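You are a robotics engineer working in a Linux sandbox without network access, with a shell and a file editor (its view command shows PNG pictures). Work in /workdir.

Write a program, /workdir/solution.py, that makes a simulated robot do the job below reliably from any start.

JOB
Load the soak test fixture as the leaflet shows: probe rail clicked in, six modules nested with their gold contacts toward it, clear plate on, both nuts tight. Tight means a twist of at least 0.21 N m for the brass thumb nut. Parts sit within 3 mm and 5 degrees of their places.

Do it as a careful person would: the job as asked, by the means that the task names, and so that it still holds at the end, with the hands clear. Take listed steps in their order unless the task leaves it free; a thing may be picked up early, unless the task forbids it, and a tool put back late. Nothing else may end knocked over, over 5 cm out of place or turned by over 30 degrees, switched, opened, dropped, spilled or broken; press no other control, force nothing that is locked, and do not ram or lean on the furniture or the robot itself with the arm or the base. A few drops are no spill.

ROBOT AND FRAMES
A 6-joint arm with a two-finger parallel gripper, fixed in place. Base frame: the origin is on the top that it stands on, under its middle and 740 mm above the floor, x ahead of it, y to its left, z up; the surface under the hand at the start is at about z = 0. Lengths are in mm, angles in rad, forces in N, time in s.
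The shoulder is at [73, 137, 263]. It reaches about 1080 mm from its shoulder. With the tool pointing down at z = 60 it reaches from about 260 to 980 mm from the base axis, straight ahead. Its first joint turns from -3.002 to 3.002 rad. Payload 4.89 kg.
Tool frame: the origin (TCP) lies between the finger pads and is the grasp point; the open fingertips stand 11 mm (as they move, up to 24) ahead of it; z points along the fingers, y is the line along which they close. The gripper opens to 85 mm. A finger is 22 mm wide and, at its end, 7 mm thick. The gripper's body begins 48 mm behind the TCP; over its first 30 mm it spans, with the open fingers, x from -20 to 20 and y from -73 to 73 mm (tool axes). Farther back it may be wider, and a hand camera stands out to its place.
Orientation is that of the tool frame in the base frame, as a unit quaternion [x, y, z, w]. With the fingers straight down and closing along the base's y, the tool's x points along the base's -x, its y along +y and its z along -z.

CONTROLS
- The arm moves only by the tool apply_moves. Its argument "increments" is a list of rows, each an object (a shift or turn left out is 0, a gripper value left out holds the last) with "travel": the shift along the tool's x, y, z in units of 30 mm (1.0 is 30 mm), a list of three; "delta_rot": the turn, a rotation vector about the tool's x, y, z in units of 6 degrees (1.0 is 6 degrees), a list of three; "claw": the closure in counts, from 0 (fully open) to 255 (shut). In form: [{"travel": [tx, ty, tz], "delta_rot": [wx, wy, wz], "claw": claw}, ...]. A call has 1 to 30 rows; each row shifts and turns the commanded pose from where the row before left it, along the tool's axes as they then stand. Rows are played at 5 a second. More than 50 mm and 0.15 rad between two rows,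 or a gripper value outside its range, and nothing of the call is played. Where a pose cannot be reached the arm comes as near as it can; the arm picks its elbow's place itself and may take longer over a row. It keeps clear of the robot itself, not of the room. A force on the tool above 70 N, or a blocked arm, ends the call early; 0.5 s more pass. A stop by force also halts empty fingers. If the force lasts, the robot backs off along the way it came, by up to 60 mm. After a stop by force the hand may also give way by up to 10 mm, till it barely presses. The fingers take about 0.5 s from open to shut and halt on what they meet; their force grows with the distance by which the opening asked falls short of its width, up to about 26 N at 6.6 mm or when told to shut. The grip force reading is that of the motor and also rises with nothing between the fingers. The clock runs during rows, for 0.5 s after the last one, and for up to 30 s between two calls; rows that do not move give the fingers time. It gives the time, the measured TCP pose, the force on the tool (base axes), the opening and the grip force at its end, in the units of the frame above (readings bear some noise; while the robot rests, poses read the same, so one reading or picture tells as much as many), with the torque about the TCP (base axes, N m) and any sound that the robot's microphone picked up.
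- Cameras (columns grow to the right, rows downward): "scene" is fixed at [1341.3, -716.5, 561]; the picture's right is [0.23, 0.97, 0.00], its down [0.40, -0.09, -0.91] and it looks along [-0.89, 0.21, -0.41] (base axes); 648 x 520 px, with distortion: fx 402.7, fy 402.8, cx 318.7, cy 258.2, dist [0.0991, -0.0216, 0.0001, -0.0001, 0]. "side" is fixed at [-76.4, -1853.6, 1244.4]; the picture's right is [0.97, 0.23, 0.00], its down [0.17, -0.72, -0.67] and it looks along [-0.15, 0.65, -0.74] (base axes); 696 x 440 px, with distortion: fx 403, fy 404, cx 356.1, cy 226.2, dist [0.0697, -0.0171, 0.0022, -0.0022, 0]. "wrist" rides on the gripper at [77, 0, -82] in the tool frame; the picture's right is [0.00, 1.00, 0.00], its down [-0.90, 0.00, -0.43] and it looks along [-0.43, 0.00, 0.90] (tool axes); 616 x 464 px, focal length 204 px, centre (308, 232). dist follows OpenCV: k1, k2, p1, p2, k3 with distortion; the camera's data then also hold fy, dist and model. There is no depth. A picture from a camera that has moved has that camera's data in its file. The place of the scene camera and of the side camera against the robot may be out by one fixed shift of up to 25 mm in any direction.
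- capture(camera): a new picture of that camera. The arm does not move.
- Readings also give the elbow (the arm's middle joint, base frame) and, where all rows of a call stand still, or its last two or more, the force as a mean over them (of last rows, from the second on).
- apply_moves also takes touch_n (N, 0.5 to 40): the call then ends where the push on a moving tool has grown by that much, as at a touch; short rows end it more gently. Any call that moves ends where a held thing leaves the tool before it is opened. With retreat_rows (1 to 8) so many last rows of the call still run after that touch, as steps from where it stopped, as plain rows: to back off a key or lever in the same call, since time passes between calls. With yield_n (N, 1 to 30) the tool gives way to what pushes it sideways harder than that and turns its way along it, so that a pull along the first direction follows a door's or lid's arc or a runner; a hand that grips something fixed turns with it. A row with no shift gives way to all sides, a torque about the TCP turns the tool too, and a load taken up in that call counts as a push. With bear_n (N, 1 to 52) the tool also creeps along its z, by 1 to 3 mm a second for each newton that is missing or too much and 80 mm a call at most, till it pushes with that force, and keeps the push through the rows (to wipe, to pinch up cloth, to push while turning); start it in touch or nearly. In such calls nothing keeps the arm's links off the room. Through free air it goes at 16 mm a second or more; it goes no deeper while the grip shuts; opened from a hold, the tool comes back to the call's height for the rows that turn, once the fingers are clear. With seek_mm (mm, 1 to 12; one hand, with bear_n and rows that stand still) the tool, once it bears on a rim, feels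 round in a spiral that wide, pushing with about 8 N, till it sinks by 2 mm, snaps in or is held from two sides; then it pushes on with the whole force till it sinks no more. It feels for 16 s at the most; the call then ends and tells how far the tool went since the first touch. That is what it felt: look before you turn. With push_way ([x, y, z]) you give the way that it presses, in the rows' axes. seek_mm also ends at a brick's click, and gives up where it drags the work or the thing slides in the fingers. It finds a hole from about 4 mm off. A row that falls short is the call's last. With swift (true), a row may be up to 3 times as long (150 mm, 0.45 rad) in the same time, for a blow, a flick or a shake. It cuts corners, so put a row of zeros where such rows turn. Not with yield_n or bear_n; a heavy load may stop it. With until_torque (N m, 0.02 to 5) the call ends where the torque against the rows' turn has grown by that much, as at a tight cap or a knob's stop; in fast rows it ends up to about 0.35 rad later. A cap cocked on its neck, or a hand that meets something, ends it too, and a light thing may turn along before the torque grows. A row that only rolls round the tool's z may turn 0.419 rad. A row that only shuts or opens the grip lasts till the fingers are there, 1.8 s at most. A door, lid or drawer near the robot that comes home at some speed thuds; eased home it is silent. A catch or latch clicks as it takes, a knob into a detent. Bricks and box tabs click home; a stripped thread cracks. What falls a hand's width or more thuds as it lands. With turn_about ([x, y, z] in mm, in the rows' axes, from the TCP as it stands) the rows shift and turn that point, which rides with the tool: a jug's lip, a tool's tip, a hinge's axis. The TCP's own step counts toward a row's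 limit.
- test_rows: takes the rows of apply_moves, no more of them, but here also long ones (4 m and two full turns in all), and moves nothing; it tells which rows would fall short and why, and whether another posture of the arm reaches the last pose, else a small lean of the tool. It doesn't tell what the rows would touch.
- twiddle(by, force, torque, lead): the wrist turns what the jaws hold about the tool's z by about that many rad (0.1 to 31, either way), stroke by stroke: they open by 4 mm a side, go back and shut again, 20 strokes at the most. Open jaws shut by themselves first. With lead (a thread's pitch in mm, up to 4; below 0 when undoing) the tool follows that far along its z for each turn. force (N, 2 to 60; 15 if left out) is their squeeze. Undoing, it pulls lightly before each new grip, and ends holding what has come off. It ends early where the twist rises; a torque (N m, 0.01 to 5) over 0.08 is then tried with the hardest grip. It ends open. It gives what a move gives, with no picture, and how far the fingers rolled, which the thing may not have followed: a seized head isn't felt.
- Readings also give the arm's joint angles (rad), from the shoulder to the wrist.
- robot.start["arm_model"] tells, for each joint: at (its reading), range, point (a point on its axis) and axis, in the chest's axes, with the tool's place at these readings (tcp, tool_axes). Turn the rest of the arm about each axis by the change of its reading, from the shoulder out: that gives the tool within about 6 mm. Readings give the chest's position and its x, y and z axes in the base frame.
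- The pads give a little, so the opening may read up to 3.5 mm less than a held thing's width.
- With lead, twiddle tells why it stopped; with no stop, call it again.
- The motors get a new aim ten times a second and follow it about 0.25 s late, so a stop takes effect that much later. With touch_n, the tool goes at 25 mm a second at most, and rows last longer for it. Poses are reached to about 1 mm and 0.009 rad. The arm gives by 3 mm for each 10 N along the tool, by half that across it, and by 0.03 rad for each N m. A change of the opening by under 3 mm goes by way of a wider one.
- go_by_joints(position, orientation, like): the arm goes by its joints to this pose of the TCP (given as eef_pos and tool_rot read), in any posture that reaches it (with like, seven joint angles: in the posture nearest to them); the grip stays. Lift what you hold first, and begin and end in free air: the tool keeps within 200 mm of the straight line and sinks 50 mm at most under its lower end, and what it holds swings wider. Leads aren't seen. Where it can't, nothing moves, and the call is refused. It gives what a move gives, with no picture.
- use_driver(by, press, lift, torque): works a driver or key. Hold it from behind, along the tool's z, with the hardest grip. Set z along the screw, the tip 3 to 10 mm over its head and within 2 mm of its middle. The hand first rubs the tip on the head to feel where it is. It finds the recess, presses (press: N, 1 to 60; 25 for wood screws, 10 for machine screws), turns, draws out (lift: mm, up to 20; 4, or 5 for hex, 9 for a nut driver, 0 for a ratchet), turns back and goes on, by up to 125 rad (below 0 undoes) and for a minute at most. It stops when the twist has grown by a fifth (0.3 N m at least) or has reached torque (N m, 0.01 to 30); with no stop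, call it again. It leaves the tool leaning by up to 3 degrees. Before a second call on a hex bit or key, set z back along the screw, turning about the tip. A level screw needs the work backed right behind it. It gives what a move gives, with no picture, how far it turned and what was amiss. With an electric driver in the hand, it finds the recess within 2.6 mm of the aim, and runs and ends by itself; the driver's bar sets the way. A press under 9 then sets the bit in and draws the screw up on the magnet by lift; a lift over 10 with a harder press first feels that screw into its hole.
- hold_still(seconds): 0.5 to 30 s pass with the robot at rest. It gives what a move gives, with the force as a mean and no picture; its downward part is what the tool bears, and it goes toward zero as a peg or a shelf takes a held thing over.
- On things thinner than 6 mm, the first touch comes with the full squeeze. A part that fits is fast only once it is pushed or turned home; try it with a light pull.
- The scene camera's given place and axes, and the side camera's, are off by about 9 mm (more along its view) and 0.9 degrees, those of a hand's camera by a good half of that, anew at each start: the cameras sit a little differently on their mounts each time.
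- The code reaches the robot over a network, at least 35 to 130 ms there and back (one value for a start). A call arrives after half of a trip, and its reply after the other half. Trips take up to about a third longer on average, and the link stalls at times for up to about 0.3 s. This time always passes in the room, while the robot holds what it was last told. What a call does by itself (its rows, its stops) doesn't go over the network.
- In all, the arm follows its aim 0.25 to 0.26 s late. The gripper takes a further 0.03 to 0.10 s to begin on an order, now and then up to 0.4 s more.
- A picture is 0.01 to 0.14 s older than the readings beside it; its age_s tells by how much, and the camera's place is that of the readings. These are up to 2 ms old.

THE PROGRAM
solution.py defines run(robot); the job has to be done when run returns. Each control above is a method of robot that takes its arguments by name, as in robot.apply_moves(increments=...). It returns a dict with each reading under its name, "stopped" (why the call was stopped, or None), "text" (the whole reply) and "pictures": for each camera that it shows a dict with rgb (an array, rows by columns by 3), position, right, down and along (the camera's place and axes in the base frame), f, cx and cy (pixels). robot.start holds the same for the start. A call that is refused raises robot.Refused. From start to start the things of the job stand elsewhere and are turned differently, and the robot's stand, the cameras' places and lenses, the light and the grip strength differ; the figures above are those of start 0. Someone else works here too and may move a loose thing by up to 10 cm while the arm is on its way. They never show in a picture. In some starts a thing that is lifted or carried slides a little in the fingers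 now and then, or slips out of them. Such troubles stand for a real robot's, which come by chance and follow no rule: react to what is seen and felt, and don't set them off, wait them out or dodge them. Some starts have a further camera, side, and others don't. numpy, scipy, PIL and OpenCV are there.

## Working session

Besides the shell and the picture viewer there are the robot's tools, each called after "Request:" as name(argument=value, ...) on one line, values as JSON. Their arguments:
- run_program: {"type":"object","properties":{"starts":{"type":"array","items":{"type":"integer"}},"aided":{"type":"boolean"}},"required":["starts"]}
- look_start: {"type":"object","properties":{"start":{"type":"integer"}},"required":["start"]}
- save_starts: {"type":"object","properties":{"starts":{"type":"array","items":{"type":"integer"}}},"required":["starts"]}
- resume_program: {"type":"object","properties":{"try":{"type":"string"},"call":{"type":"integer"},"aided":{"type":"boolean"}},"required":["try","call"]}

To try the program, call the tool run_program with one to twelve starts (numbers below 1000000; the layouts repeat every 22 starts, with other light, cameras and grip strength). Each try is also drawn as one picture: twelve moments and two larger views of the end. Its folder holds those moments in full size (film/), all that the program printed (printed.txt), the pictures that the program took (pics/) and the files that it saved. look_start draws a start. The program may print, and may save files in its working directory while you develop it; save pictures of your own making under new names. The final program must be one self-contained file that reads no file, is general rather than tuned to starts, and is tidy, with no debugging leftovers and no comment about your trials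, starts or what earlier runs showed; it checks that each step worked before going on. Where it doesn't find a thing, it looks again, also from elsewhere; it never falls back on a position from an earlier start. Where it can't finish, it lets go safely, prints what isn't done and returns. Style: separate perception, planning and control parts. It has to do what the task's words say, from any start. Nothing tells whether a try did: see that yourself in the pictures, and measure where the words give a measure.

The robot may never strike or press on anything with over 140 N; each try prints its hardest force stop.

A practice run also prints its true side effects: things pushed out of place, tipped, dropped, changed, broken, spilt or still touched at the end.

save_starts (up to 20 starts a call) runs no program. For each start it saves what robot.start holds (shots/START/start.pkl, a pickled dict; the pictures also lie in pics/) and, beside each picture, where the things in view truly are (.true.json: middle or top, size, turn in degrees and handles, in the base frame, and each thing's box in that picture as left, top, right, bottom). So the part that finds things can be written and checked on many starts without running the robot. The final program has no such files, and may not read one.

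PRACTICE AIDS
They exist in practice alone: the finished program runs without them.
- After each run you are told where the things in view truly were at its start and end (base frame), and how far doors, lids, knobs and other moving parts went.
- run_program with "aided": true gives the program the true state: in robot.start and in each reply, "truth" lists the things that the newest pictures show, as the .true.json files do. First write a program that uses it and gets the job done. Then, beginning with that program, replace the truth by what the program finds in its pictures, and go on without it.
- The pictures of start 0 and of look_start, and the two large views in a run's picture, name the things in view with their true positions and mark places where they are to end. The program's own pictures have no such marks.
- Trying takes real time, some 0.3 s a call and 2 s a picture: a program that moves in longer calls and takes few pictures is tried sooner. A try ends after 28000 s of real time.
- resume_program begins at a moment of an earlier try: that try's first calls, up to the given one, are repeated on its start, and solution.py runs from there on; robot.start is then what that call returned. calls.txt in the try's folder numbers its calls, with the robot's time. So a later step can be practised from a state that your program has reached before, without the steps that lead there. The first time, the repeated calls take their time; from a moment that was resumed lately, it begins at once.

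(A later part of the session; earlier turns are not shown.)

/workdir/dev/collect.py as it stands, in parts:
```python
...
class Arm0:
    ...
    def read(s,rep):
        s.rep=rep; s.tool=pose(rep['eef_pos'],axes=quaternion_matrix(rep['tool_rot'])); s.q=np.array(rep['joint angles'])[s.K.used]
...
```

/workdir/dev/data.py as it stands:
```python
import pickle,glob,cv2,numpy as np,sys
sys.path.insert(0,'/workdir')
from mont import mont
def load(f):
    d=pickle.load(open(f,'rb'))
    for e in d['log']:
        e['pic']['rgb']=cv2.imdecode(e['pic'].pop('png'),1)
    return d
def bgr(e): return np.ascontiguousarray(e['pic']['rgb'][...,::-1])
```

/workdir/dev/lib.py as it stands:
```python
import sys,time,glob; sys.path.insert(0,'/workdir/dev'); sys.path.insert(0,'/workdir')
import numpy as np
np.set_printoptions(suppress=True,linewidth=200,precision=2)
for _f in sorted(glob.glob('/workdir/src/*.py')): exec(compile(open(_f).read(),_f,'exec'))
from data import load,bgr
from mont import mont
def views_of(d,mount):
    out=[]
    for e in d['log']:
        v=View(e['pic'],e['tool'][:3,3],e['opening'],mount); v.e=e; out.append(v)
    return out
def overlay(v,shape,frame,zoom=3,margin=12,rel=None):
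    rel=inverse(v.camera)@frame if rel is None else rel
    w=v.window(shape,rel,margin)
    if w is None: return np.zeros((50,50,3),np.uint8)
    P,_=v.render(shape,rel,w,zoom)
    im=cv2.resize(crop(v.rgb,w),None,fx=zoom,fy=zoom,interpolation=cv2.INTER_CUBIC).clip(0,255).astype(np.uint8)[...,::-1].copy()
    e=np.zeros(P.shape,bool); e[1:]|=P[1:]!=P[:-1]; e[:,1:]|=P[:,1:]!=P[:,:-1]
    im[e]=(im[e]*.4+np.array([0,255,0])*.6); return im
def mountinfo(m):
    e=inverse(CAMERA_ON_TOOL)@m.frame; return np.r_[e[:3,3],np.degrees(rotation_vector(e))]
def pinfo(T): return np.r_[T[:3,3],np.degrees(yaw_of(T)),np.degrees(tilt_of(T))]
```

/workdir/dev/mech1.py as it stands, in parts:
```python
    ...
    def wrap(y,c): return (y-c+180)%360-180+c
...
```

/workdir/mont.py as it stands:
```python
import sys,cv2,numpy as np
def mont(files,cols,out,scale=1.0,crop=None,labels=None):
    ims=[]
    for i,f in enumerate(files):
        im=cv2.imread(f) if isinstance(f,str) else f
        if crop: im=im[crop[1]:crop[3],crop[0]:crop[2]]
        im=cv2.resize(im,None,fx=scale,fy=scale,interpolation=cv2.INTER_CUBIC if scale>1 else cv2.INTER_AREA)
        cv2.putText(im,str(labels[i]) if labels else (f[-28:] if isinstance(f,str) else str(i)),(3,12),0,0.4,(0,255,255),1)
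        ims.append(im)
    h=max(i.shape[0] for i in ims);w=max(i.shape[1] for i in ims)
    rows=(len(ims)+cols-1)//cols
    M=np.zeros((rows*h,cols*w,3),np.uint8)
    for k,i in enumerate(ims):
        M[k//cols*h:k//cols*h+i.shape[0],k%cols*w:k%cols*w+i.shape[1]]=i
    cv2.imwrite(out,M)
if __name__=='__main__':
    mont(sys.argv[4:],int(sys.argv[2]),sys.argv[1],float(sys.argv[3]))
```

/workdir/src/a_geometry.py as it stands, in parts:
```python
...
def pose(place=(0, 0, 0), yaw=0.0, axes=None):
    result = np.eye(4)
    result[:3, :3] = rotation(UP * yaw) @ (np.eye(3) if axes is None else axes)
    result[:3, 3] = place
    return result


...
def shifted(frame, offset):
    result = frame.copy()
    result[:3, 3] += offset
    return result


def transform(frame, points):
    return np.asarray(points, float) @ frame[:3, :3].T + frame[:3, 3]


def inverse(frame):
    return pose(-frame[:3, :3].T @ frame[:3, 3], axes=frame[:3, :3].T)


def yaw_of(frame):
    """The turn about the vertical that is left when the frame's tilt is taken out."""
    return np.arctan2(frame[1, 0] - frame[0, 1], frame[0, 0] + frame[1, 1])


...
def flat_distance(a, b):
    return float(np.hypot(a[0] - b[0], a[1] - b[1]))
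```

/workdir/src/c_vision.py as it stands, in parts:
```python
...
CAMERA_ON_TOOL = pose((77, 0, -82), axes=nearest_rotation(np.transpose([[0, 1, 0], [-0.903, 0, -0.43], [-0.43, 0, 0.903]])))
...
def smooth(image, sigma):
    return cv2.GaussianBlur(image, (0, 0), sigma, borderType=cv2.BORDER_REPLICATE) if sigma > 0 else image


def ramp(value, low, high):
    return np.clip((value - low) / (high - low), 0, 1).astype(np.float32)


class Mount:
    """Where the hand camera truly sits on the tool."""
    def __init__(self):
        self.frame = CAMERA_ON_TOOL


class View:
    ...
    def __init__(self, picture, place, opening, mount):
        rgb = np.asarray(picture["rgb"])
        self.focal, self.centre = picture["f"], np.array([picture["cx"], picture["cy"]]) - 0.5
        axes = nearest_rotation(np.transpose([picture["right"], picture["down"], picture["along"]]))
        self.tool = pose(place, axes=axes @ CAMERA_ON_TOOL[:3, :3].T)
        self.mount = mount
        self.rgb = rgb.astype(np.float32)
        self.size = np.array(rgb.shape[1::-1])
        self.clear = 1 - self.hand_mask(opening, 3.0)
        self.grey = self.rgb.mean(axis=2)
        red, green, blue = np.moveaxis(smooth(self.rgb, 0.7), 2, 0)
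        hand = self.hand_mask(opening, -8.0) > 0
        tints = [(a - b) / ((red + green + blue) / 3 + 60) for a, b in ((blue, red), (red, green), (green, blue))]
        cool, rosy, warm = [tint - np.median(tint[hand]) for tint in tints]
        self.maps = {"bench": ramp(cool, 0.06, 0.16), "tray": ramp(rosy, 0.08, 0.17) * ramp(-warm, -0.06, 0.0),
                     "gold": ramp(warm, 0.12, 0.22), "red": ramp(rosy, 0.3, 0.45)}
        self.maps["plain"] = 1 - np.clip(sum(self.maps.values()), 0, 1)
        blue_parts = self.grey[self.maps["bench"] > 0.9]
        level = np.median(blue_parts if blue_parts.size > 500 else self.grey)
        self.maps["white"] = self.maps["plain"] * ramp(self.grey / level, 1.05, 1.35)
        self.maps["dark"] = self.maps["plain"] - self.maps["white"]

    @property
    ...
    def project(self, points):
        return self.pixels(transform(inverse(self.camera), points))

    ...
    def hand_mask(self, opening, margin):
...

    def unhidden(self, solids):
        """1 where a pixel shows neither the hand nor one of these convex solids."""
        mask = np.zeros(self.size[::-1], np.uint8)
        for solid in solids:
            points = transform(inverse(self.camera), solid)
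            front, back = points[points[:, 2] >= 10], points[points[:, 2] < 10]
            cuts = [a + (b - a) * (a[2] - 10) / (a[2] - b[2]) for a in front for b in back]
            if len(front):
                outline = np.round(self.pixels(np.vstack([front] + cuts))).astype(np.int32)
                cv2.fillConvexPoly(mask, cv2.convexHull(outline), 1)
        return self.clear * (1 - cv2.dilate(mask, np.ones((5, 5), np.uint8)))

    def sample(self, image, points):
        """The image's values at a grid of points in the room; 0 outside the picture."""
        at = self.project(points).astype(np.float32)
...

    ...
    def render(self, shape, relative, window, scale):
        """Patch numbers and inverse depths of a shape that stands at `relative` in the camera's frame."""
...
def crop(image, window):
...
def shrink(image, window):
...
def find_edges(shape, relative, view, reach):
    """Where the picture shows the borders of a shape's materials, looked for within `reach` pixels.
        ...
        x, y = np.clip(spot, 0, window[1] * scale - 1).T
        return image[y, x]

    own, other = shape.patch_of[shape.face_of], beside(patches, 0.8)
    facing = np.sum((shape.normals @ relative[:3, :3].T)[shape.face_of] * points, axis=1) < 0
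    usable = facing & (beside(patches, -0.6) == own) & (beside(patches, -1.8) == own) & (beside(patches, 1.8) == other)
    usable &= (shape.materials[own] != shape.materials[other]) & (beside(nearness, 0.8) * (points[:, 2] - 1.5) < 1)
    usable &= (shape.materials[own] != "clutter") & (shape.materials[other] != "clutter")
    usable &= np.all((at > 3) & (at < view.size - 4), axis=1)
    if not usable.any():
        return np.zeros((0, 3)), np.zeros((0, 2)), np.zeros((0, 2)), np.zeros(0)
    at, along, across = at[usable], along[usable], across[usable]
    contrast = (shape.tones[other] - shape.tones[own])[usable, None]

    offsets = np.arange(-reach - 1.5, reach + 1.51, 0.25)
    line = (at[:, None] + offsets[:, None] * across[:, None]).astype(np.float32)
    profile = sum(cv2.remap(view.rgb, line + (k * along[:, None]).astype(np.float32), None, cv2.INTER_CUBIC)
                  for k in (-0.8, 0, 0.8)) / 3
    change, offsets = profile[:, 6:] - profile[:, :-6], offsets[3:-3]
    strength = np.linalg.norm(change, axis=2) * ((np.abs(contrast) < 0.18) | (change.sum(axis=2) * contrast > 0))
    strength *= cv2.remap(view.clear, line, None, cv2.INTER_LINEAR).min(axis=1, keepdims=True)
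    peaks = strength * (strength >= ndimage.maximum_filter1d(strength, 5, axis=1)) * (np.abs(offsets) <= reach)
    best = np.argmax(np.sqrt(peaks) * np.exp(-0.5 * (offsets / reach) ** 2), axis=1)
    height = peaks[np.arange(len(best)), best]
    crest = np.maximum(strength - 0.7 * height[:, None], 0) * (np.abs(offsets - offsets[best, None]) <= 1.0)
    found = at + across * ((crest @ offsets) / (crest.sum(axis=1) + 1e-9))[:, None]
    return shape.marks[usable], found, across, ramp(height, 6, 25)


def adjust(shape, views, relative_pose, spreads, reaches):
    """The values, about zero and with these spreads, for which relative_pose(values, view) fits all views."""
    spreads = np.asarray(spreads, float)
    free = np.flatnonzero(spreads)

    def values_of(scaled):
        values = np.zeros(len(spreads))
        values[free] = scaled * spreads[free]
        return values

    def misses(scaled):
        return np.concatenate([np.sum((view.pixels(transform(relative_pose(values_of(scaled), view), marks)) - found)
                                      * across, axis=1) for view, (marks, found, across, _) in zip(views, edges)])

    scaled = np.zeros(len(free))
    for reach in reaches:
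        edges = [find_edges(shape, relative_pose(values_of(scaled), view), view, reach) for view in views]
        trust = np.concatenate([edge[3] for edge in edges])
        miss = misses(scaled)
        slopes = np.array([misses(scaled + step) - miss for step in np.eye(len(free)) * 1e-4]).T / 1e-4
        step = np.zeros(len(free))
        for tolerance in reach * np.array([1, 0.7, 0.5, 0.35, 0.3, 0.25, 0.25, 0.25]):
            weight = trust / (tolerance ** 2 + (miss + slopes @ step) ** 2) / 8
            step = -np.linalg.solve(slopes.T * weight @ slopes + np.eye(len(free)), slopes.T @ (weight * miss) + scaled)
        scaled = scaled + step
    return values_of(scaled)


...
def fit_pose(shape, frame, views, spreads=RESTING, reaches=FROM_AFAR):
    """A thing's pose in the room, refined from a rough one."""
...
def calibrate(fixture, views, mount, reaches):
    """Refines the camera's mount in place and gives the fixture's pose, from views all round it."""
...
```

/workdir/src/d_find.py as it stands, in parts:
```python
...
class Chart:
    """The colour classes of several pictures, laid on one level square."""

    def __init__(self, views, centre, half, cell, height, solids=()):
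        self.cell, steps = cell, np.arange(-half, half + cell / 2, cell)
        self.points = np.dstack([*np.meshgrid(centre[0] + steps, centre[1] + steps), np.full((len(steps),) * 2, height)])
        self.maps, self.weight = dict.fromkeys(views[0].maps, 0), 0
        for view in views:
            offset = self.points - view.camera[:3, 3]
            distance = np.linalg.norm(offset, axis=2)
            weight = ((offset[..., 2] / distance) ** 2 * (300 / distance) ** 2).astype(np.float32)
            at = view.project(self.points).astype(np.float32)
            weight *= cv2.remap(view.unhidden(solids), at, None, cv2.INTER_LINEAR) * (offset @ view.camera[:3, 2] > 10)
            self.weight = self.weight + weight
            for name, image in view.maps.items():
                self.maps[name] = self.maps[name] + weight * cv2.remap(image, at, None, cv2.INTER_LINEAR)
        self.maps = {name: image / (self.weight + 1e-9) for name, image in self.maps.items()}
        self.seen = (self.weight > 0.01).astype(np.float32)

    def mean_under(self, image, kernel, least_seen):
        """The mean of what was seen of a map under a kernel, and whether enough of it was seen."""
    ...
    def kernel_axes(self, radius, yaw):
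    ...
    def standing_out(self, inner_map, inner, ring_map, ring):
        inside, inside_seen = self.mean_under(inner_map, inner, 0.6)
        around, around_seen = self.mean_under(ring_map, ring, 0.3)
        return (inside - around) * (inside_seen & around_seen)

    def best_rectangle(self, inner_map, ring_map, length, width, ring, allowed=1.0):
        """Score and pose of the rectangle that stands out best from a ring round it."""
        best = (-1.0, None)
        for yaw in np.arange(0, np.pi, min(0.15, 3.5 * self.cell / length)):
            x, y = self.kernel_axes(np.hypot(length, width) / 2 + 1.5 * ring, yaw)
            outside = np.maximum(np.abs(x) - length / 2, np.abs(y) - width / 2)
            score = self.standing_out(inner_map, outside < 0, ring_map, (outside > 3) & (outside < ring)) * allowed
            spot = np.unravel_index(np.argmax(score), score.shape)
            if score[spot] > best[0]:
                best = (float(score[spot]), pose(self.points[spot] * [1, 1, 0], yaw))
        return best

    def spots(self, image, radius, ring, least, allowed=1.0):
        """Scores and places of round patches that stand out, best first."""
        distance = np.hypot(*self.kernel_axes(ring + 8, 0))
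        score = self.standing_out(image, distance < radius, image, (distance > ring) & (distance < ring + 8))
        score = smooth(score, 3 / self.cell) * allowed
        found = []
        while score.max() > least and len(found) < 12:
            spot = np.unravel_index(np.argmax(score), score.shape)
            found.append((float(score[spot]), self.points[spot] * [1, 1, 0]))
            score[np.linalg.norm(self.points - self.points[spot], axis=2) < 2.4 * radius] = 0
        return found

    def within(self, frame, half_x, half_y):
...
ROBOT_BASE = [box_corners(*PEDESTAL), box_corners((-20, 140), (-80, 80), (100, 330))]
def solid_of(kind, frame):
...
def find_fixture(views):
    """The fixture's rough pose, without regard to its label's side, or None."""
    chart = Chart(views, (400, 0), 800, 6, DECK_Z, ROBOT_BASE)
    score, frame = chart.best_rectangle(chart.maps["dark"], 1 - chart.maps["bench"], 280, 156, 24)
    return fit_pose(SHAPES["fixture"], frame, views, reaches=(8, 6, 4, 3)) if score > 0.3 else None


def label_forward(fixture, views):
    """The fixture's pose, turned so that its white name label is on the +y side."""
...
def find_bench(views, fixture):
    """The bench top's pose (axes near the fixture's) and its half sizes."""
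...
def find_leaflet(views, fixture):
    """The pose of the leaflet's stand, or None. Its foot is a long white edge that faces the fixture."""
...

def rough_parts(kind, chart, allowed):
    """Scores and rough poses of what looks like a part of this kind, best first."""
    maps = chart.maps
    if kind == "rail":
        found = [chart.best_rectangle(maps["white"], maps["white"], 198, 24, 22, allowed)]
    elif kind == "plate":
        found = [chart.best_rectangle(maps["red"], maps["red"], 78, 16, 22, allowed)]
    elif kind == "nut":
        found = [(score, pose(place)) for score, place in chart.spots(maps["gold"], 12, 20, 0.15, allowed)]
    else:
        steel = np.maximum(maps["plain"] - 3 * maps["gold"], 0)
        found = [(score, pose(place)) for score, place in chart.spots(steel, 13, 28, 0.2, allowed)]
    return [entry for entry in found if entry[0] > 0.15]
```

View /workdir/tmp/a.png

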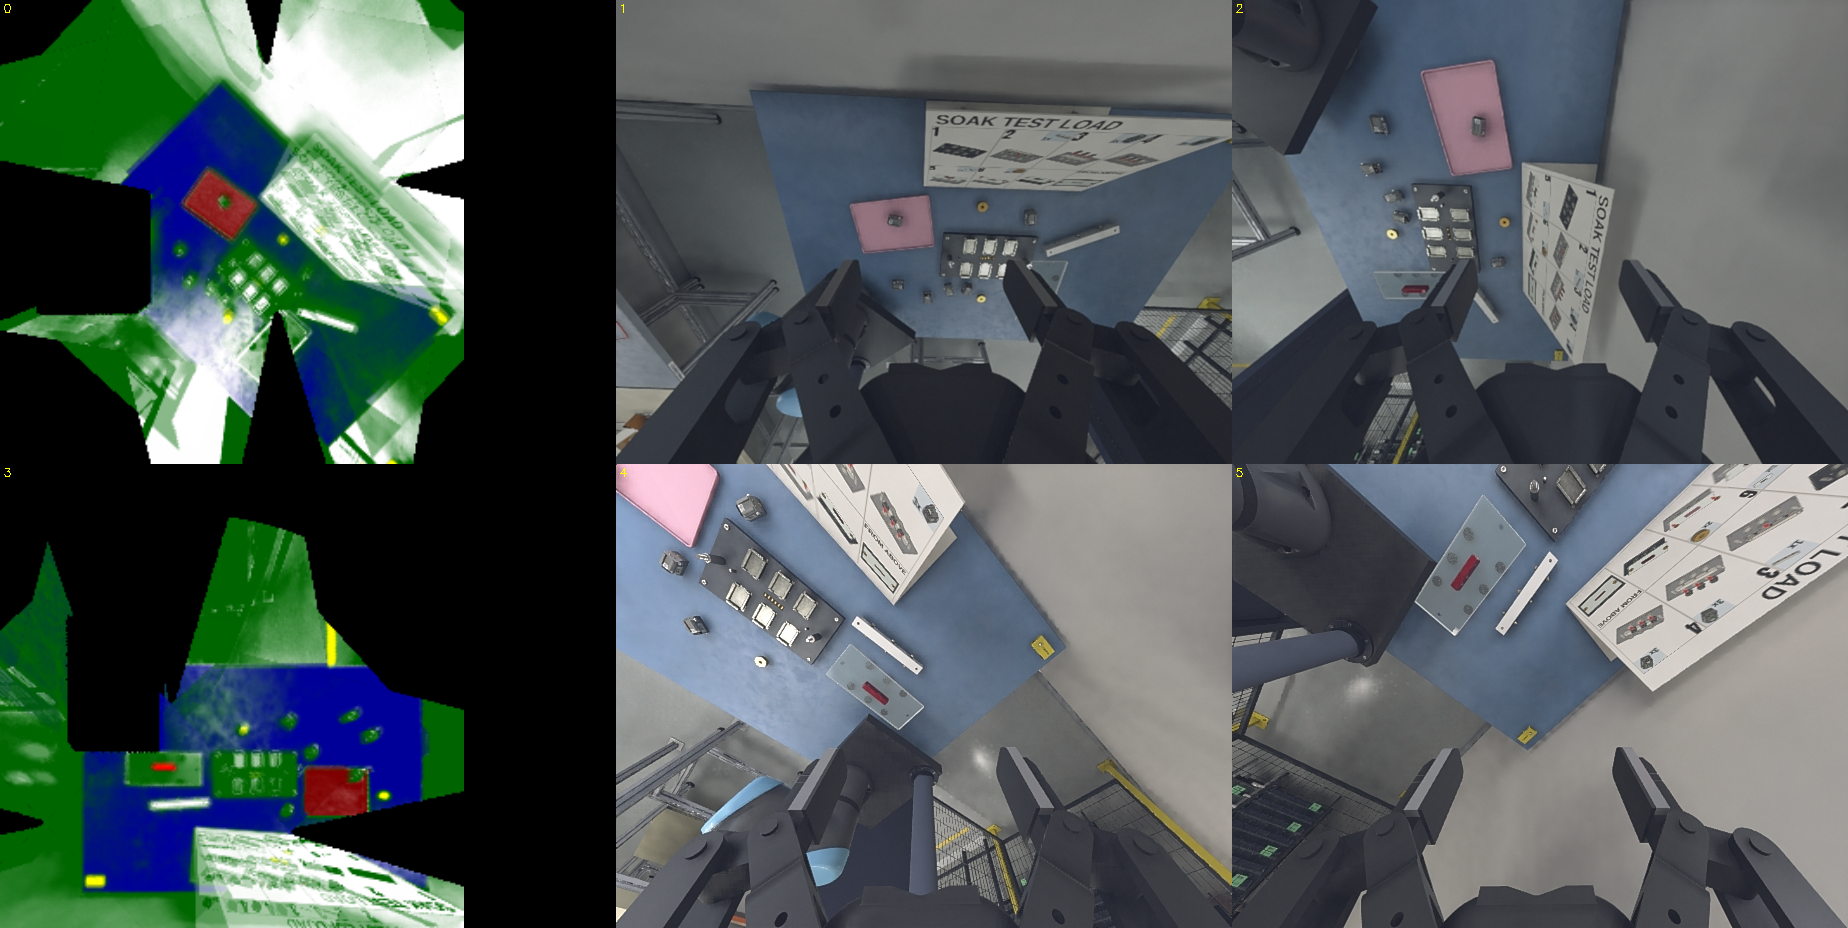

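```bash
cd /workdir; cat > dev/t4.py <<'EOF'
from lib import *
import pickle
W=pickle.load(open('/workdir/tmp/world.pkl','rb'))
for f in sorted(glob.glob('/workdir/runs/01[45]_start*/data.pkl')):
    d=load(f); m=Mount(); V=views_of(d,m); st=int(f.split('/')[-2].split('start')[1]); rows=[]
    for v in V:
        rgb=smooth(v.rgb,1.5); hand=v.hand_mask(85,-8)>0; h=np.median(rgb[hand],axis=0)
        r,g,b=np.moveaxis(rgb,2,0); cool=(b-r)/((r+g+b)/3+60); cool-=np.median(cool[hand])
        if v.e['tag']=='near':
            c=np.array(v.e['truth']['centre'])*[1,1,0]; a=np.arange(0,6.28,.1)
            P=(c+np.c_[np.cos(a),np.sin(a),0*a]*70)[None]; ok=v.sample(v.clear,P)[0]>.99
            s=v.sample(cool.astype(np.float32),P)[0][ok]
            rows.append([np.percentile(s,75),np.percentile(cool[v.clear>0],85),*h,np.median(v.sample(v.grey,P)[0][ok])])
    rows=np.array(rows); print(st,'ring',np.percentile(rows[:,0],[5,25,50,95]),'p85',np.percentile(rows[:,1],[0,50,100]),'hand',np.median(rows[:,2:5],0).round(),'grey',np.percentile(rows[:,5],[0,50,100]).round())
EOF
python dev/t4.py
```

```text
29 ring [0.12 0.14 0.15 0.19] p85 [0.09 0.15 0.2 ] hand [48. 50. 58.] grey [ 80. 118. 193.]
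41 ring [0.14 0.16 0.17 0.21] p85 [0.13 0.17 0.22] hand [46. 51. 61.] grey [ 93. 110. 137.]
22 ring [-0.2   0.12  0.13  0.14] p85 [0.12 0.13 0.15] hand [37. 40. 47.] grey [ 73.  88. 131.]
23 ring [0.1  0.14 0.15 0.16] p85 [0.12 0.14 0.18] hand [53. 54. 61.] grey [ 95. 115. 154.]
24 ring [0.05 0.14 0.17 0.2 ] p85 [0.14 0.18 0.21] hand [50. 52. 61.] grey [106. 138. 200.]
25 ring [-0.21  0.13  0.15  0.19] p85 [0.1  0.16 0.19] hand [44. 45. 52.] grey [ 99. 115. 176.]
26 ring [0.07 0.12 0.14 0.17] p85 [0.1  0.13 0.18] hand [41. 44. 53.] grey [ 79. 102. 133.]
27 ring [0.11 0.13 0.16 0.17] p85 [0.12 0.16 0.17] hand [51. 54. 62.] grey [103. 128. 150.]
28 ring [0.11 0.14 0.16 0.18] p85 [0.11 0.16 0.19] hand [46. 48. 55.] grey [113. 136. 158.]
30 ring [0.12 0.16 0.17 0.2 ] p85 [0.13 0.17 0.21] hand [46. 49. 58.] grey [100. 120. 145.]
31 ring [-0.18  0.11  0.14  0.17] p85 [0.11 0.16 0.2 ] hand [53. 56. 65.] grey [109. 135. 187.]
32 ring [0.08 0.16 0.18 0.2 ] p85 [0.13 0.18 0.21] hand [58. 59. 67.] grey [113. 148. 174.]
33 ring [-0.09  0.14  0.16  0.21] p85 [0.13 0.17 0.23] hand [49. 51. 59.] grey [ 96. 126. 196.]
34 ring [0.09 0.14 0.16 0.2 ] p85 [0.11 0.16 0.21] hand [56. 59. 67.] grey [102. 114. 152.]
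```

```bash
cd /workdir; cat > dev/t5.py <<'EOF'
from lib import *
ims=[]
for f in sorted(glob.glob('/workdir/runs/01[45]_start*/data.pkl')):
    d=load(f); m=Mount(); V=[v for v in views_of(d,m) if v.e['tag']=='near' and 'module' in v.e['truth']['name']]
    for v in V[:10]:
        u=v.project(np.array(v.e['truth']['centre'],float)).round().astype(int)
        im=cv2.getRectSubPix(bgr(v.e),(72,72),tuple(map(float,u))); ims.append(cv2.resize(im,None,fx=2.5,fy=2.5,interpolation=cv2.INTER_CUBIC))
mont(ims[:90],10,'/workdir/tmp/a.png')
EOF
python dev/t5.py
```

```text
(no output)
```

View /workdir/tmp/a.png

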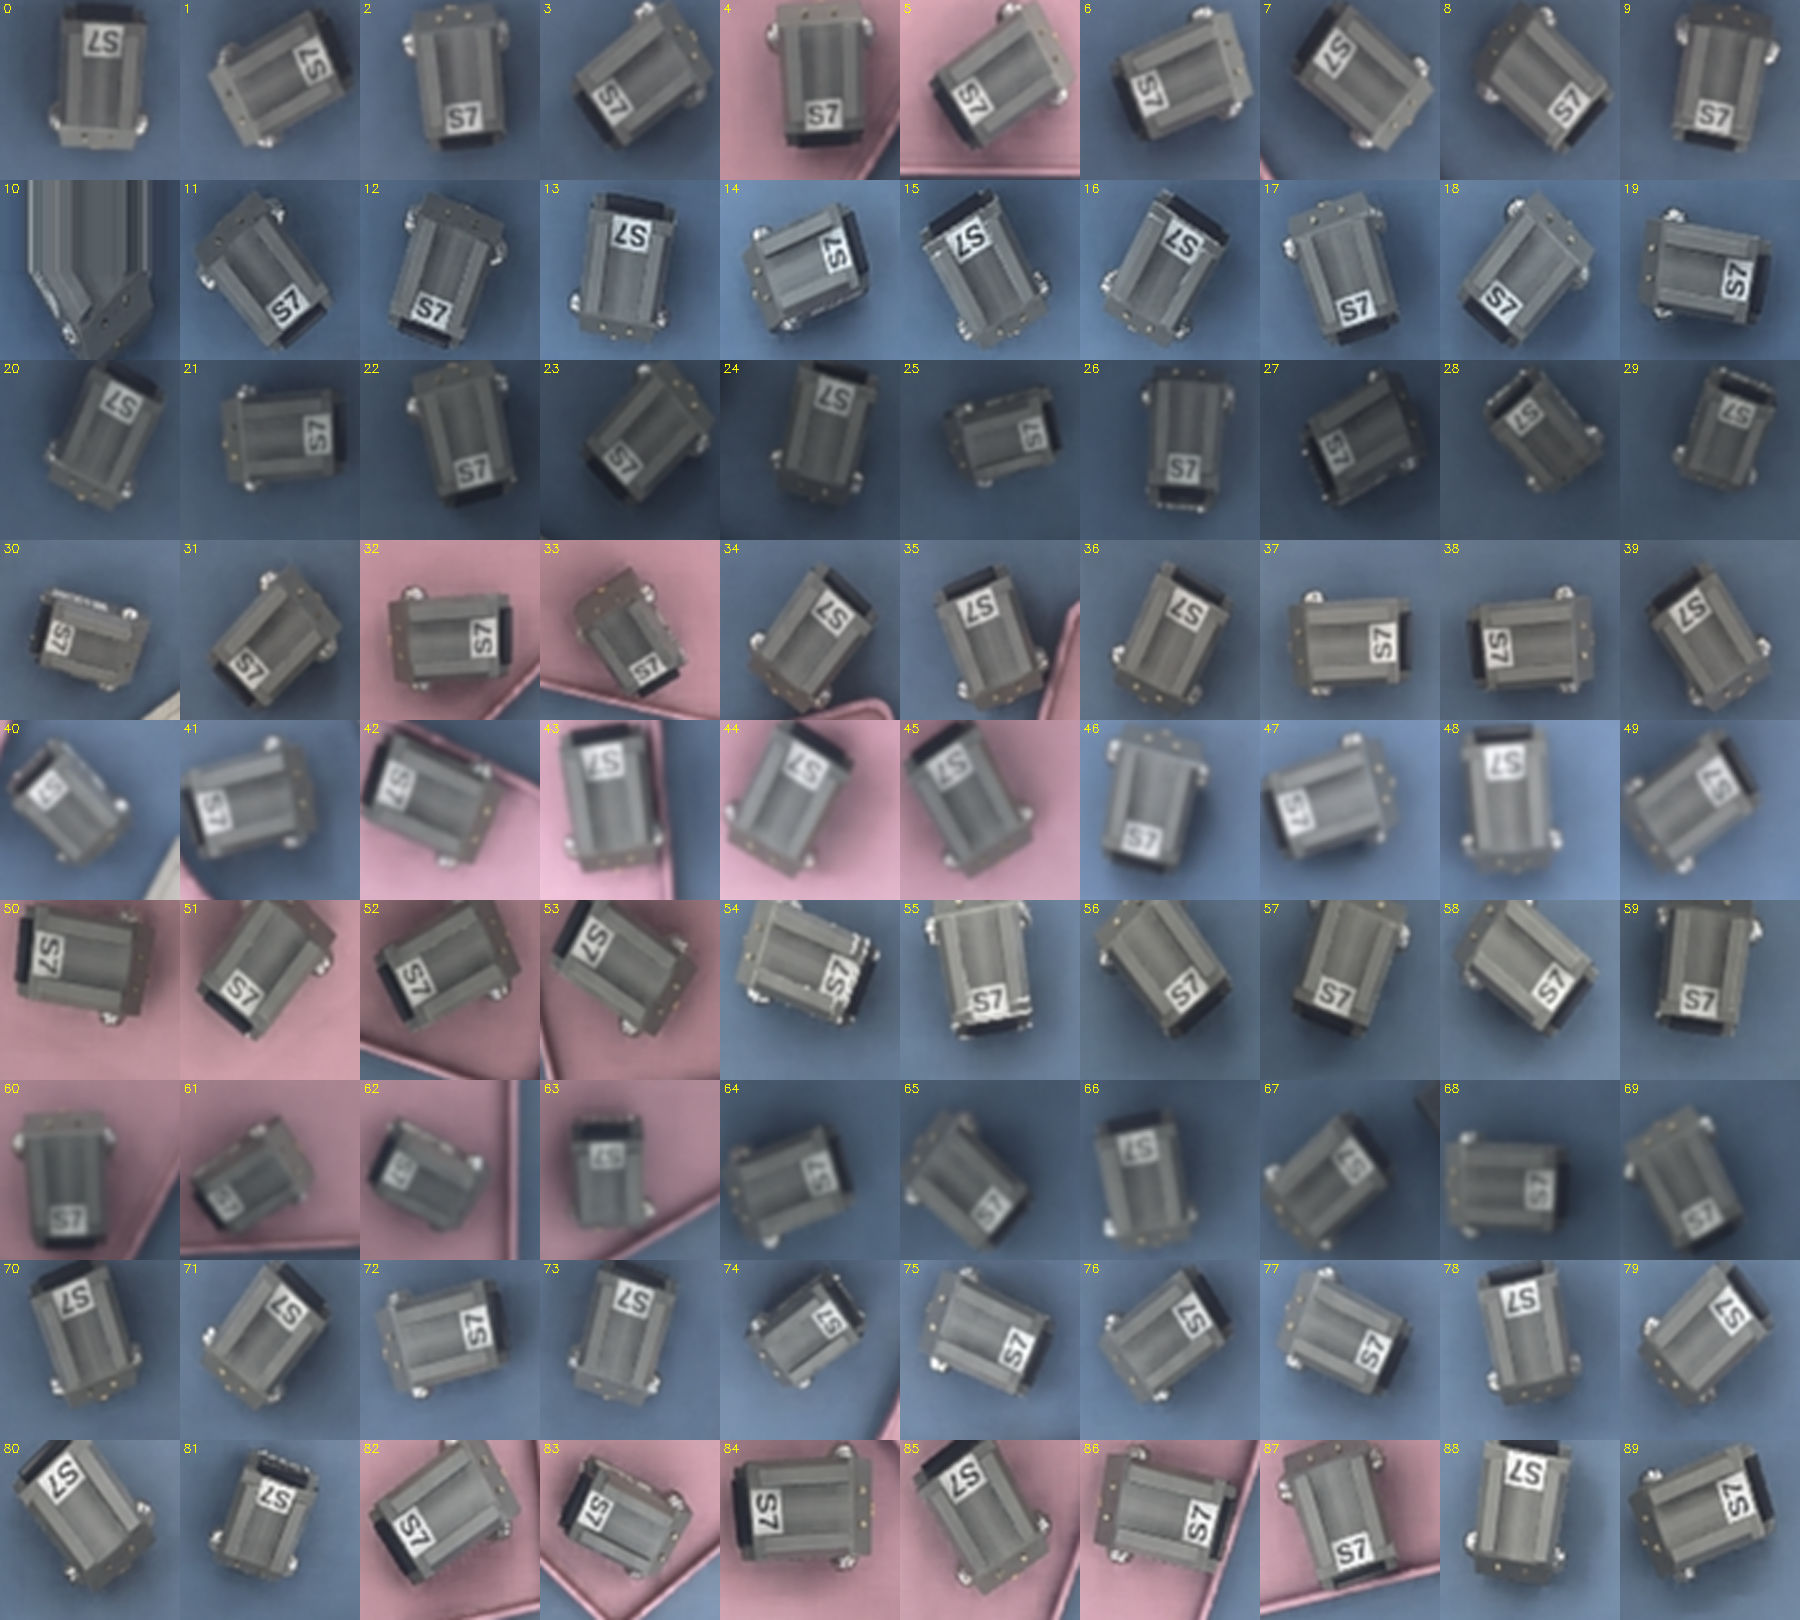

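```bash
cd /workdir; python - <<'EOF'
s=open('src/c_vision.py').read()
s=s.replace('''        self.maps = {"bench": ramp(cool, 0.06, 0.16), "tray"''','''        blueness = cool / np.clip(np.percentile(cool[self.clear > 0], 85), 0.11, 0.25)
        self.maps = {"bench": ramp(blueness, 0.25, 0.6), "tray"''')
s=s.replace('''"tray": ramp(rosy, 0.08, 0.17) * ramp(-warm, -0.06, 0.0),
                     "gold": ramp(warm, 0.12, 0.22), "red": ramp(rosy, 0.3, 0.45)}''','''"gold": ramp(warm, 0.12, 0.22), "red": ramp(rosy, 0.3, 0.45),
                     "tray": ramp(rosy, 0.08, 0.17) * ramp(-warm, -0.06, 0.0) * ramp(-rosy, -0.45, -0.3)}''')
s=s.replace('''        self.maps["dark"] = self.maps["plain"] - self.maps["white"]
''','''        self.maps["solid"] = 1 - np.clip(self.maps["bench"] + self.maps["tray"], 0, 1)
''')
s=s.replace('''    def unhidden(self, solids):
        """1 where a pixel shows neither the hand nor one of these convex solids."""
''','''    def hide(self, solids):
        """Marks the pixels that these convex solids cover as not clear."""
''')
s=s.replace('''        return self.clear * (1 - cv2.dilate(mask, np.ones((5, 5), np.uint8)))
''','''        self.clear = self.clear * (1 - cv2.dilate(mask, np.ones((9, 9), np.uint8)))
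''')
s=s.replace('''    usable &= np.all((at > 3) & (at < view.size - 4), axis=1)
''','''    usable &= np.all((at > 3) & (at < view.size - 4), axis=1)
    for offset in (-reach - 1.5, reach + 1.5):
        x, y = np.clip(at + offset * across, 0, view.size - 1).astype(int).T
        usable &= view.clear[y, x] > 0
''')
s=s.replace('''    strength *= cv2.remap(view.clear, line, None, cv2.INTER_LINEAR).min(axis=1, keepdims=True)
''','')
s=s.replace('''def adjust(shape''','''def edge_support(shape, frame, views):
    """The share of a shape's borders that the pictures show where they should be."""
    hits = []
    for view in views:
        marks, found, across, trust = find_edges(shape, inverse(view.camera) @ frame, view, 3)
        hits += list(trust * (np.abs(np.sum((view.project(transform(frame, marks)) - found) * across, axis=1)) < 0.9))
    return sum(hits) / (len(hits) + 10)


def correlate(image, template, weight, floor):
    """Weighted normalised correlation at every shift; contrast below `floor` counts for little."""
    weight = weight / (weight.sum() + 1e-6)
    template = template - np.sum(weight * template)
    image = image - image.mean()
    mean, square, product = (cv2.matchTemplate(a, b, cv2.TM_CCORR)
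                             for a, b in ((image, weight), (image * image, weight), (image, weight * template)))
    return product / np.sqrt((np.maximum(square - mean ** 2, 0) + floor ** 2) * np.sum(weight * template ** 2) + 1e-9)


def likeness(shape, frame, view, shifts):
    """How much a picture looks like the shape, for a grid of shifts in the room; None if it isn't in view."""
    relative, middle = inverse(view.camera) @ frame, transform(frame, shape.middle)
    window = view.window(shape, relative, 4)
    if window is None or window[0].min() == 0 or np.any(window[0] + window[1] == view.size):
        return None
    if crop(view.clear, window).mean() < 0.9:
        return None
    patches, _ = view.render(shape, relative, window, 2)
    cover, tones = (smooth(shrink(image, window), 0.7) for image in ((patches > 0).astype(np.float32), shape.tones[patches]))
    moves = view.project(middle + shifts) - view.project(middle)
    slack = int(np.abs(moves).max()) + 1
    size, centre = tuple(int(n) for n in window[1] + 2 * slack), tuple(float(n) for n in window[0] + (window[1] - 1) / 2)
    pattern = correlate(cv2.getRectSubPix(view.grey, size, centre), tones, ramp(cover, 0.6, 1), 4)
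    outline = correlate(cv2.getRectSubPix(view.maps["solid"], size, centre), cover, np.ones_like(cover), 0.1)
    return cv2.remap((pattern + outline) / 2, (moves + slack).astype(np.float32), None, cv2.INTER_LINEAR)


def best_shift(shape, frame, views, reach):
    """The likeness over all views, and the pose, at the best level shift within reach."""
    steps = np.arange(-reach, reach + 0.5)
    shifts = np.dstack([*np.meshgrid(steps, steps), np.zeros((len(steps),) * 2)])
    maps = [image for image in (likeness(shape, frame, view, shifts) for view in views) if image is not None]
    if not maps:
        return 0.0, frame
    mean = np.mean(maps, axis=0)
    spot = np.unravel_index(np.argmax(mean), mean.shape)
    return float(mean[spot]), shifted(frame, shifts[spot])


def adjust(shape''')
open('src/c_vision.py','w').write(s)
s=open('src/d_find.py').read()
s=s.replace("def __init__(self, views, centre, half, cell, height, solids=()):","def __init__(self, views, centre, half, cell, height):")
s=s.replace("view.unhidden(solids)","view.clear").replace(", ROBOT_BASE)",")")
s=s.replace('''    def best_rectangle(self, inner_map, ring_map, length, width, ring, allowed=1.0):
        """Score and pose of the rectangle that stands out best from a ring round it."""
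        best = (-1.0, None)
        for yaw in np.arange(0, np.pi, min(0.15, 3.5 * self.cell / length)):
            x, y = self.kernel_axes(np.hypot(length, width) / 2 + 1.5 * ring, yaw)
            outside = np.maximum(np.abs(x) - length / 2, np.abs(y) - width / 2)
            score = self.standing_out(inner_map, outside < 0, ring_map, (outside > 3) & (outside < ring)) * allowed
            spot = np.unravel_index(np.argmax(score), score.shape)
            if score[spot] > best[0]:
                best = (float(score[spot]), pose(self.points[spot] * [1, 1, 0], yaw))
        return best

    def spots(self, image, radius, ring, least, allowed=1.0):
        """Scores and places of round patches that stand out, best first."""
        distance = np.hypot(*self.kernel_axes(ring + 8, 0))
        score = self.standing_out(image, distance < radius, image, (distance > ring) & (distance < ring + 8))
        score = smooth(score, 3 / self.cell) * allowed
        found = []
        while score.max() > least and len(found) < 12:
            spot = np.unravel_index(np.argmax(score), score.shape)
            found.append((float(score[spot]), self.points[spot] * [1, 1, 0]))
            score[np.linalg.norm(self.points - self.points[spot], axis=2) < 2.4 * radius] = 0
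        return found
''','''    def peaks(self, score, yaws, apart, count):
        """The poses at the highest scores."""
        found = []
        while score.max() > 0.15 and len(found) < count:
            spot = np.unravel_index(np.argmax(score), score.shape)
            found.append(pose(self.points[spot] * [1, 1, 0], yaws[spot]))
            score = score * (np.linalg.norm(self.points - self.points[spot], axis=2) > apart)
        return found

    def rectangles(self, inner_map, ring_map, length, width, count, allowed=1.0):
        """The poses of the rectangles that stand out best from a ring round them."""
        yaws, scores = np.arange(0, np.pi, min(0.15, 3.5 * self.cell / length)), []
        for yaw in yaws:
            x, y = self.kernel_axes(np.hypot(length, width) / 2 + 32, yaw)
            outside = np.maximum(np.abs(x) - length / 2, np.abs(y) - width / 2)
            scores.append(self.standing_out(inner_map, outside < 0, ring_map, (outside > 3) & (outside < 22)))
        return self.peaks(np.max(scores, axis=0) * allowed, yaws[np.argmax(scores, axis=0)], length / 2, count)

    def spots(self, image, radius, ring, count, allowed=1.0):
        """The poses of the round patches that stand out best."""
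        distance = np.hypot(*self.kernel_axes(ring + 8, 0))
        score = self.standing_out(image, distance < radius, image, (distance > ring) & (distance < ring + 8))
        return self.peaks(smooth(score, 3 / self.cell) * allowed, np.zeros(score.shape), 2.2 * radius, count)
''')
s=s.replace('''    score, frame = chart.best_rectangle(chart.maps["dark"], 1 - chart.maps["bench"], 280, 156, 24)
    return fit_pose(SHAPES["fixture"], frame, views, reaches=(8, 6, 4, 3)) if score > 0.3 else None
''','''    frames = chart.rectangles(chart.maps["plain"], 1 - chart.maps["bench"], 280, 156, 1)
    return fit_pose(SHAPES["fixture"], frames[0], views, reaches=(8, 6, 4, 3)) if frames else None
''').replace("around_seen = self.mean_under(ring_map, ring, 0.3)","around_seen = self.mean_under(ring_map, ring, 0.55)")
open('src/d_find.py','w').write(s)
s=open('dev/lib.py').read()
s=s.replace("v.e=e; out.append(v)","v.e=e; v.hide(ROBOT_BASE); out.append(v)")
s+='''
def chart_image(c): return (np.dstack([c.maps['bench']*.6+c.maps['white'],c.maps['white']+c.maps['gold']+.4*(c.maps['plain']-c.maps['white']),c.maps['tray']*.5+c.maps['gold']+c.maps['red']+c.maps['white']]).clip(0,1)*255*c.seen[...,None]).astype(np.uint8)[::-1].copy()
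def truth_pose(t): return pose((*t['centre'][:2],t['foot_top_z'][0]),np.radians(t['yaw']))
def kind_of(t): return [k for k in ('module','rail','plate','nut','tray','leaflet') if k in t['name']][0]
'''
open('dev/lib.py','w').write(s)
EOF
cat > dev/t2.py <<'EOF'
from lib import *
import pickle
ims=[];out={}
for f in sorted(glob.glob('/workdir/runs/01[45]_start*/data.pkl')):
    d=load(f); m=Mount(); V=views_of(d,m); H=[v for v in V if v.e['tag']=='high']; t=time.time(); st=int(f.split('/')[-2].split('start')[1])
    c=Chart(H,(400,0),800,6,DECK_Z)
    for fr in c.rectangles(c.maps["plain"], 1 - c.maps["bench"], 280, 156, 3):
        m.frame=CAMERA_ON_TOOL
        fr=fit_pose(SHAPES["fixture"], fr, H, reaches=(8, 6, 4, 3)); fr=calibrate(fr,H,m,(6,4,3,2)); print('    ',pinfo(fr)[[0,1,3]],round(edge_support(SHAPES['fixture'],fr,H),2),end='')
    print(); m.frame=CAMERA_ON_TOOL
    F=find_fixture(H)
    if F is None: print(f,'no fixture'); continue
    F0=F; F=calibrate(F,H,m,(6,4,3)); F=calibrate(F,V,m,(8,6,4,2.5,1.5,1.5)); F=label_forward(F,V); t1=time.time()-t
    B,half=find_bench(H,F); L=find_leaflet(H,F)
    tl=[u for u in d['truth'] if u['name']=='leaflet']
    print(st,pinfo(F)[[0,1,3]],round(edge_support(SHAPES['fixture'],F,V),2),'B',pinfo(inverse(F)@B)[[0,1,3]].round(),half.round(),'L',None if L is None else pinfo(L@pose((0,-96.5,0)))[[0,1,3]].round(),[(u['centre'][:2],u['yaw']) for u in tl],round(time.time()-t))
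    out[st]=(F,m.frame,B,half,L)
pickle.dump(out,open('/workdir/tmp/world.pkl','wb'))
EOF
python dev/t2.py
```

```text
     [478.92 123.41  -0.23] 0.87     [216.77 233.38  28.72] 0.16     [1157.97   84.08   90.54] 0.28
29 [479.52 125.48  -0.07] 0.69 B [ 4. -8.  0.] [600. 396.] L [ 488. -169.   -3.] [([489.0, -168.0], 177.0)] 31
     [ 430.01 -251.54  134.79] 0.88     [332.53  73.12 166.9 ] 0.46     [ 868.54 -783.07   44.45] 0.27
41 [ 428.07 -251.42  -44.96] 0.77 B [-2.  0. -2.] [619. 402.] L [ 154. -413.  -44.] [([151.0, -412.0], 136.0)] 30
     [ 492.19 -172.74  135.15] 0.76     [ 543.15 -400.03   59.42] 0.16     [1114.01 -474.35   49.31] 0.11
22 [ 491.88 -172.89  135.04] 0.6 B [ 5.  2. -3.] [616. 394.] L [715.  44. 136.] [([715.0, 43.0], -44.0)] 35
     [ 480.19 -274.6    -0.13] 0.92     [ 118.47 -244.42   -0.63] 0.32     [ 330.89 -579.83   68.64] 0.24
23 [ 479.93 -275.03   -0.03] 0.73 B [ 4. -8.  0.] [600. 396.] L [ 506. -587.   -0.] [([505.0, -583.0], 180.0)] 32
     [ 479.96 -275.66   -0.11] 0.88     [ 114.83 -239.45  174.57] 0.27     [1164.99  -87.16   89.66] 0.33
24 [ 479.64 -275.47    0.03] 0.78 B [ 4. -2. -0.] [600. 402.] L [ 474. -580.    0.] [([480.0, -579.0], 180.0)] 37
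     [ 485.13 -276.26    0.77] 0.85     [ 117.66 -313.38  141.67] 0.41     [ 564.55 -545.98   -8.1 ] 0.4
25 [ 479.8  -275.01    0.04] 0.7 B [ 1. -5. -0.] [602. 396.] L [ 478. -581.   -0.] [([480.0, -579.0], -180.0)] 26
     [ 479.   -275.29    0.16] 0.61     [ 134.46 -506.9    99.19] 0.14     [ 914.93 -740.65    2.88] 0.11
26 [ 479.75 -275.34    0.03] 0.52 B [  1. -11.  -0.] [603. 393.] L [ 473. -580.   -0.] [([480.0, -579.0], 180.0)] 31
     [ 480.5  -275.38   -0.36] 0.91     [ 176.15 -285.51  -14.7 ] 0.1     [1156.21 -138.78   88.78] 0.33
27 [ 479.93 -275.26    0.01] 0.81 B [ 4. -8. -0.] [600. 396.] L [ 474. -580.   -0.] [([480.0, -579.0], 180.0)] 34
     [ 479.2  -275.6    -0.11] 0.92     [ 157.24 -243.33   -1.01] 0.4     [1182.91  -53.69   89.03] 0.42
28 [ 479.91 -275.19    0.09] 0.78 B [  1. -11.  -0.] [603. 393.] L [ 481. -571.    3.] [([483.0, -568.0], -177.0)] 34
     [ 479.65 -275.45    0.03] 0.9     [ 143.37 -268.85    0.14] 0.39     [1167.76  -75.61   89.61] 0.39
30 [ 479.76 -275.05    0.02] 0.76 B [ 4. -8. -0.] [600. 396.] L [ 456. -581.    3.] [([462.0, -578.0], -177.0)] 28
     [ 480.07 -275.69   -0.06] 0.95     [ 210.84 -245.12  100.39] 0.49     [ 333.56 -567.82   79.76] 0.27
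31 [ 479.73 -275.26   -0.05] 0.69 B [ 4. -8.  0.] [600. 396.] L [ 482. -583.    0.] [([480.0, -579.0], 180.0)] 28
     [ 480.35 -274.05    0.09] 0.88     [ 169.5  -222.57   -0.48] 0.26     [1162.33 -160.6    90.26] 0.43
32 [ 480.33 -275.18    0.01] 0.76 B [ 4. -8. -0.] [606. 396.] L [ 489. -569.   -5.] [([475.0, -568.0], 175.0)] 38
     [ 476.27 -275.93   -0.57] 0.93     [ 136.39 -241.8     4.5 ] 0.28     [1163.99 -409.74   91.36] 0.33
33 [ 479.7  -275.04   -0.  ] 0.74 B [ 4. -8.  0.] [600. 396.] L [ 475. -579.    3.] [([481.0, -573.0], -176.0)] 33
     [ 477.83 -273.52    0.86] 0.86     [ 287.05 -176.05   85.75] 0.15     [ 154.24 -741.06   -0.  ] 0.13
34 [ 479.59 -274.67    0.01] 0.73 B [  1. -11.  -0.] [603. 393.] L [ 539. -573.   -1.] [([540.0, -572.0], 179.0)] 39
```

```bash
cd /workdir; python - <<'EOF'
s=open('src/d_find.py').read()
i=s.index('def rough_parts')
s=s[:i]+'''def rough_parts(kind, chart, allowed, count):
    """Rough poses of what looks like a part of this kind, best first."""
    maps = chart.maps
    if kind == "rail":
        return chart.rectangles(maps["white"], maps["white"], 198, 24, count, allowed)
    if kind == "plate":
        return chart.rectangles(maps["red"], maps["red"], 78, 16, count, allowed)
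    if kind == "nut":
        return chart.spots(maps["gold"], 12, 20, count, allowed)
    return chart.spots(np.maximum(maps["plain"] - 3 * maps["gold"], 0), 13, 28, count, allowed)


def identify(kind, rough, views, rests):
    """How well a part of this kind fits the pictures near a rough pose, and its exact pose."""
    shape = SHAPES[kind]
    if kind != "module":
        frames = [fit_pose(shape, rough @ rest, views) for rest in rests]
        return max(((edge_support(shape, frame, views), frame) for frame in frames), key=lambda entry: entry[0])
    guesses = [best_shift(shape, rough @ pose(yaw=yaw) @ rest, views, 12)
               for rest in rests for yaw in np.arange(20) * np.pi / 10]
    frames = [fit_pose(shape, frame, views, reaches=(3, 2, 1.5)) for _, frame in sorted(guesses, key=lambda g: -g[0])[:2]]
    return max(((best_shift(shape, frame, views, 1)[0], frame) for frame in frames), key=lambda entry: entry[0])
'''
open('src/d_find.py','w').write(s)
EOF
cat > dev/t6.py <<'EOF'
from lib import *
import pickle
W=pickle.load(open('/workdir/tmp/world.pkl','rb')); rng=np.random.default_rng(0); R={}
for f in sorted(glob.glob('/workdir/runs/01[45]_start*/data.pkl')):
    d=load(f); m=Mount(); st=int(f.split('/')[-2].split('start')[1]); m.frame=W[st][1]; V=views_of(d,m)
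    for v in V: v.hide([solid_of('leaflet',W[st][4])])
    groups={}
    for v in V:
        if v.e['tag']=='near': groups.setdefault(str(v.e['truth']['centre']),[]).append(v)
    for G in groups.values():
        t=G[0].e['truth']; k=kind_of(t); T=truth_pose(t); t0=time.time()
        c=Chart(G,T[:3,3]+[20,-10,0],200 if k in('rail','plate') else 90,3 if k in('rail','plate') else 2,{'module':20,'rail':24,'plate':34,'nut':12}[k]+T[2,3])
        rough=rough_parts(k,c,1.0,3)
        if not rough: print(st,k,'none'); continue
        r=min(rough,key=lambda r:flat_distance(r[:3,3],T[:3,3])); r[2,3]=T[2,3]
        s,P=identify(k,r,G,[np.eye(4)]); e=inverse(T)@P; per={'module':2*np.pi,'nut':1e-6}.get(k,np.pi)
        flip=best_shift(SHAPES[k],P@pose(yaw=np.pi),G,5)[0] if k=='module' else 0
        row=[st,flat_distance(r[:3,3],T[:3,3]),s,flip,edge_support(SHAPES[k],P,G),e[0,3],e[1,3],np.degrees(wrap(yaw_of(e),per)),time.time()-t0,len(G)]
        R.setdefault(k,[]).append(row)
        if np.hypot(*row[5:7])>1.3 or abs(row[7])>1.5 or s<0.55: print(k,np.array(row),t['centre'])
for k,r in R.items(): print(k,len(r),'\n',np.percentile(np.array(r)[:,1:],[0,10,50,90,100],axis=0))
EOF
python dev/t6.py
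```

```text
41 module none
41 nut none
41 module none
41 module none
41 rail none
41 module none
41 nut none
41 module none
41 module none
41 plate none
24 plate none
24 rail none
24 module none
24 nut none
24 module none
24 module none
24 module none
24 nut none
24 module none
24 module none
plate [26.    0.    0.51  0.    0.51  0.18  0.04  0.2   2.58  2.  ] [154.0, -495.0, 19.0]
module [26.    2.    0.83  0.37  0.63  0.03 -1.39  0.16  3.2   2.  ] [676.0, -394.0, 18.0]
28 plate none
28 rail none
28 module none
28 module none
28 module none
28 module none
28 nut none
28 nut none
28 module none
28 module none
30 rail none
30 plate none
30 module none
30 module none
30 nut none
30 module none
30 module none
30 module none
30 nut none
30 module none
31 rail none
31 plate none
31 nut none
31 module none
31 module none
31 module none
31 module none
31 module none
31 nut none
31 module none
32 plate none
32 rail none
32 module none
32 nut none
32 module none
32 module none
32 nut none
32 module none
32 module none
32 module none
module [34.    4.47  0.78  0.44  0.71  0.3  -1.53  0.59  4.1   2.  ] [615.0, -398.0, 14.0]
module [34.    2.83  0.78  0.42  0.7  -0.44 -1.39  0.27  1.67  2.  ] [723.0, -217.0, 14.0]
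rail 8 
 [[ 0.    0.9   0.    0.9  -0.63 -0.45 -0.49  2.67  2.  ]
 [ 0.    0.92  0.    0.92 -0.6  -0.26 -0.48  3.96  2.  ]
 [ 0.    0.97  0.    0.97  0.05  0.1  -0.31  4.87  2.  ]
 [ 0.    0.97  0.    0.97  0.21  0.44 -0.18  6.16  2.  ]
 [ 0.    0.97  0.    0.97  0.22  0.67 -0.06  6.37  2.  ]]
module 48 
 [[ 0.    0.77  0.37  0.54 -0.96 -1.53 -1.2   1.62  2.  ]
 [ 0.    0.8   0.41  0.6  -0.65 -1.03 -0.6   1.87  2.  ]
 [ 2.    0.85  0.44  0.69  0.04 -0.6   0.04  3.25  2.  ]
 [ 2.83  0.86  0.47  0.74  0.41 -0.09  0.56  3.97  2.  ]
 [ 4.47  0.88  0.49  0.78  0.97  0.07  0.89  5.39  2.  ]]
nut 16 
 [[ 0.    0.7   0.    0.7  -0.71 -0.9  -0.    0.09  2.  ]
 [ 0.    0.72  0.    0.72 -0.63 -0.73 -0.    0.14  2.  ]
 [ 0.    0.85  0.    0.85 -0.12 -0.1   0.    0.17  2.  ]
 [ 0.    0.92  0.    0.92  0.47  0.2   0.    0.29  2.  ]
 [ 0.    0.93  0.    0.93  0.69  0.29  0.    0.36  2.  ]]
plate 8 
 [[ 0.    0.51  0.    0.51 -0.88 -0.58 -0.42  1.06  2.  ]
 [ 0.    0.55  0.    0.55 -0.59 -0.4  -0.24  1.38  2.  ]
 [ 0.    0.66  0.    0.66 -0.18  0.11  0.19  1.98  2.  ]
 [ 0.    0.72  0.    0.72  0.52  0.39  0.47  2.62  2.  ]
 [ 0.    0.73  0.    0.73  0.69  0.5   0.61  2.68  2.  ]]
numpy/_core/fromnumeric.py:3860: RuntimeWarning: Mean of empty slice.
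  return _methods._mean(a, axis=axis, dtype=dtype,
numpy/_core/_methods.py:144: RuntimeWarning: invalid value encountered in divide
  ret = ret.dtype.type(ret / rcount)
```

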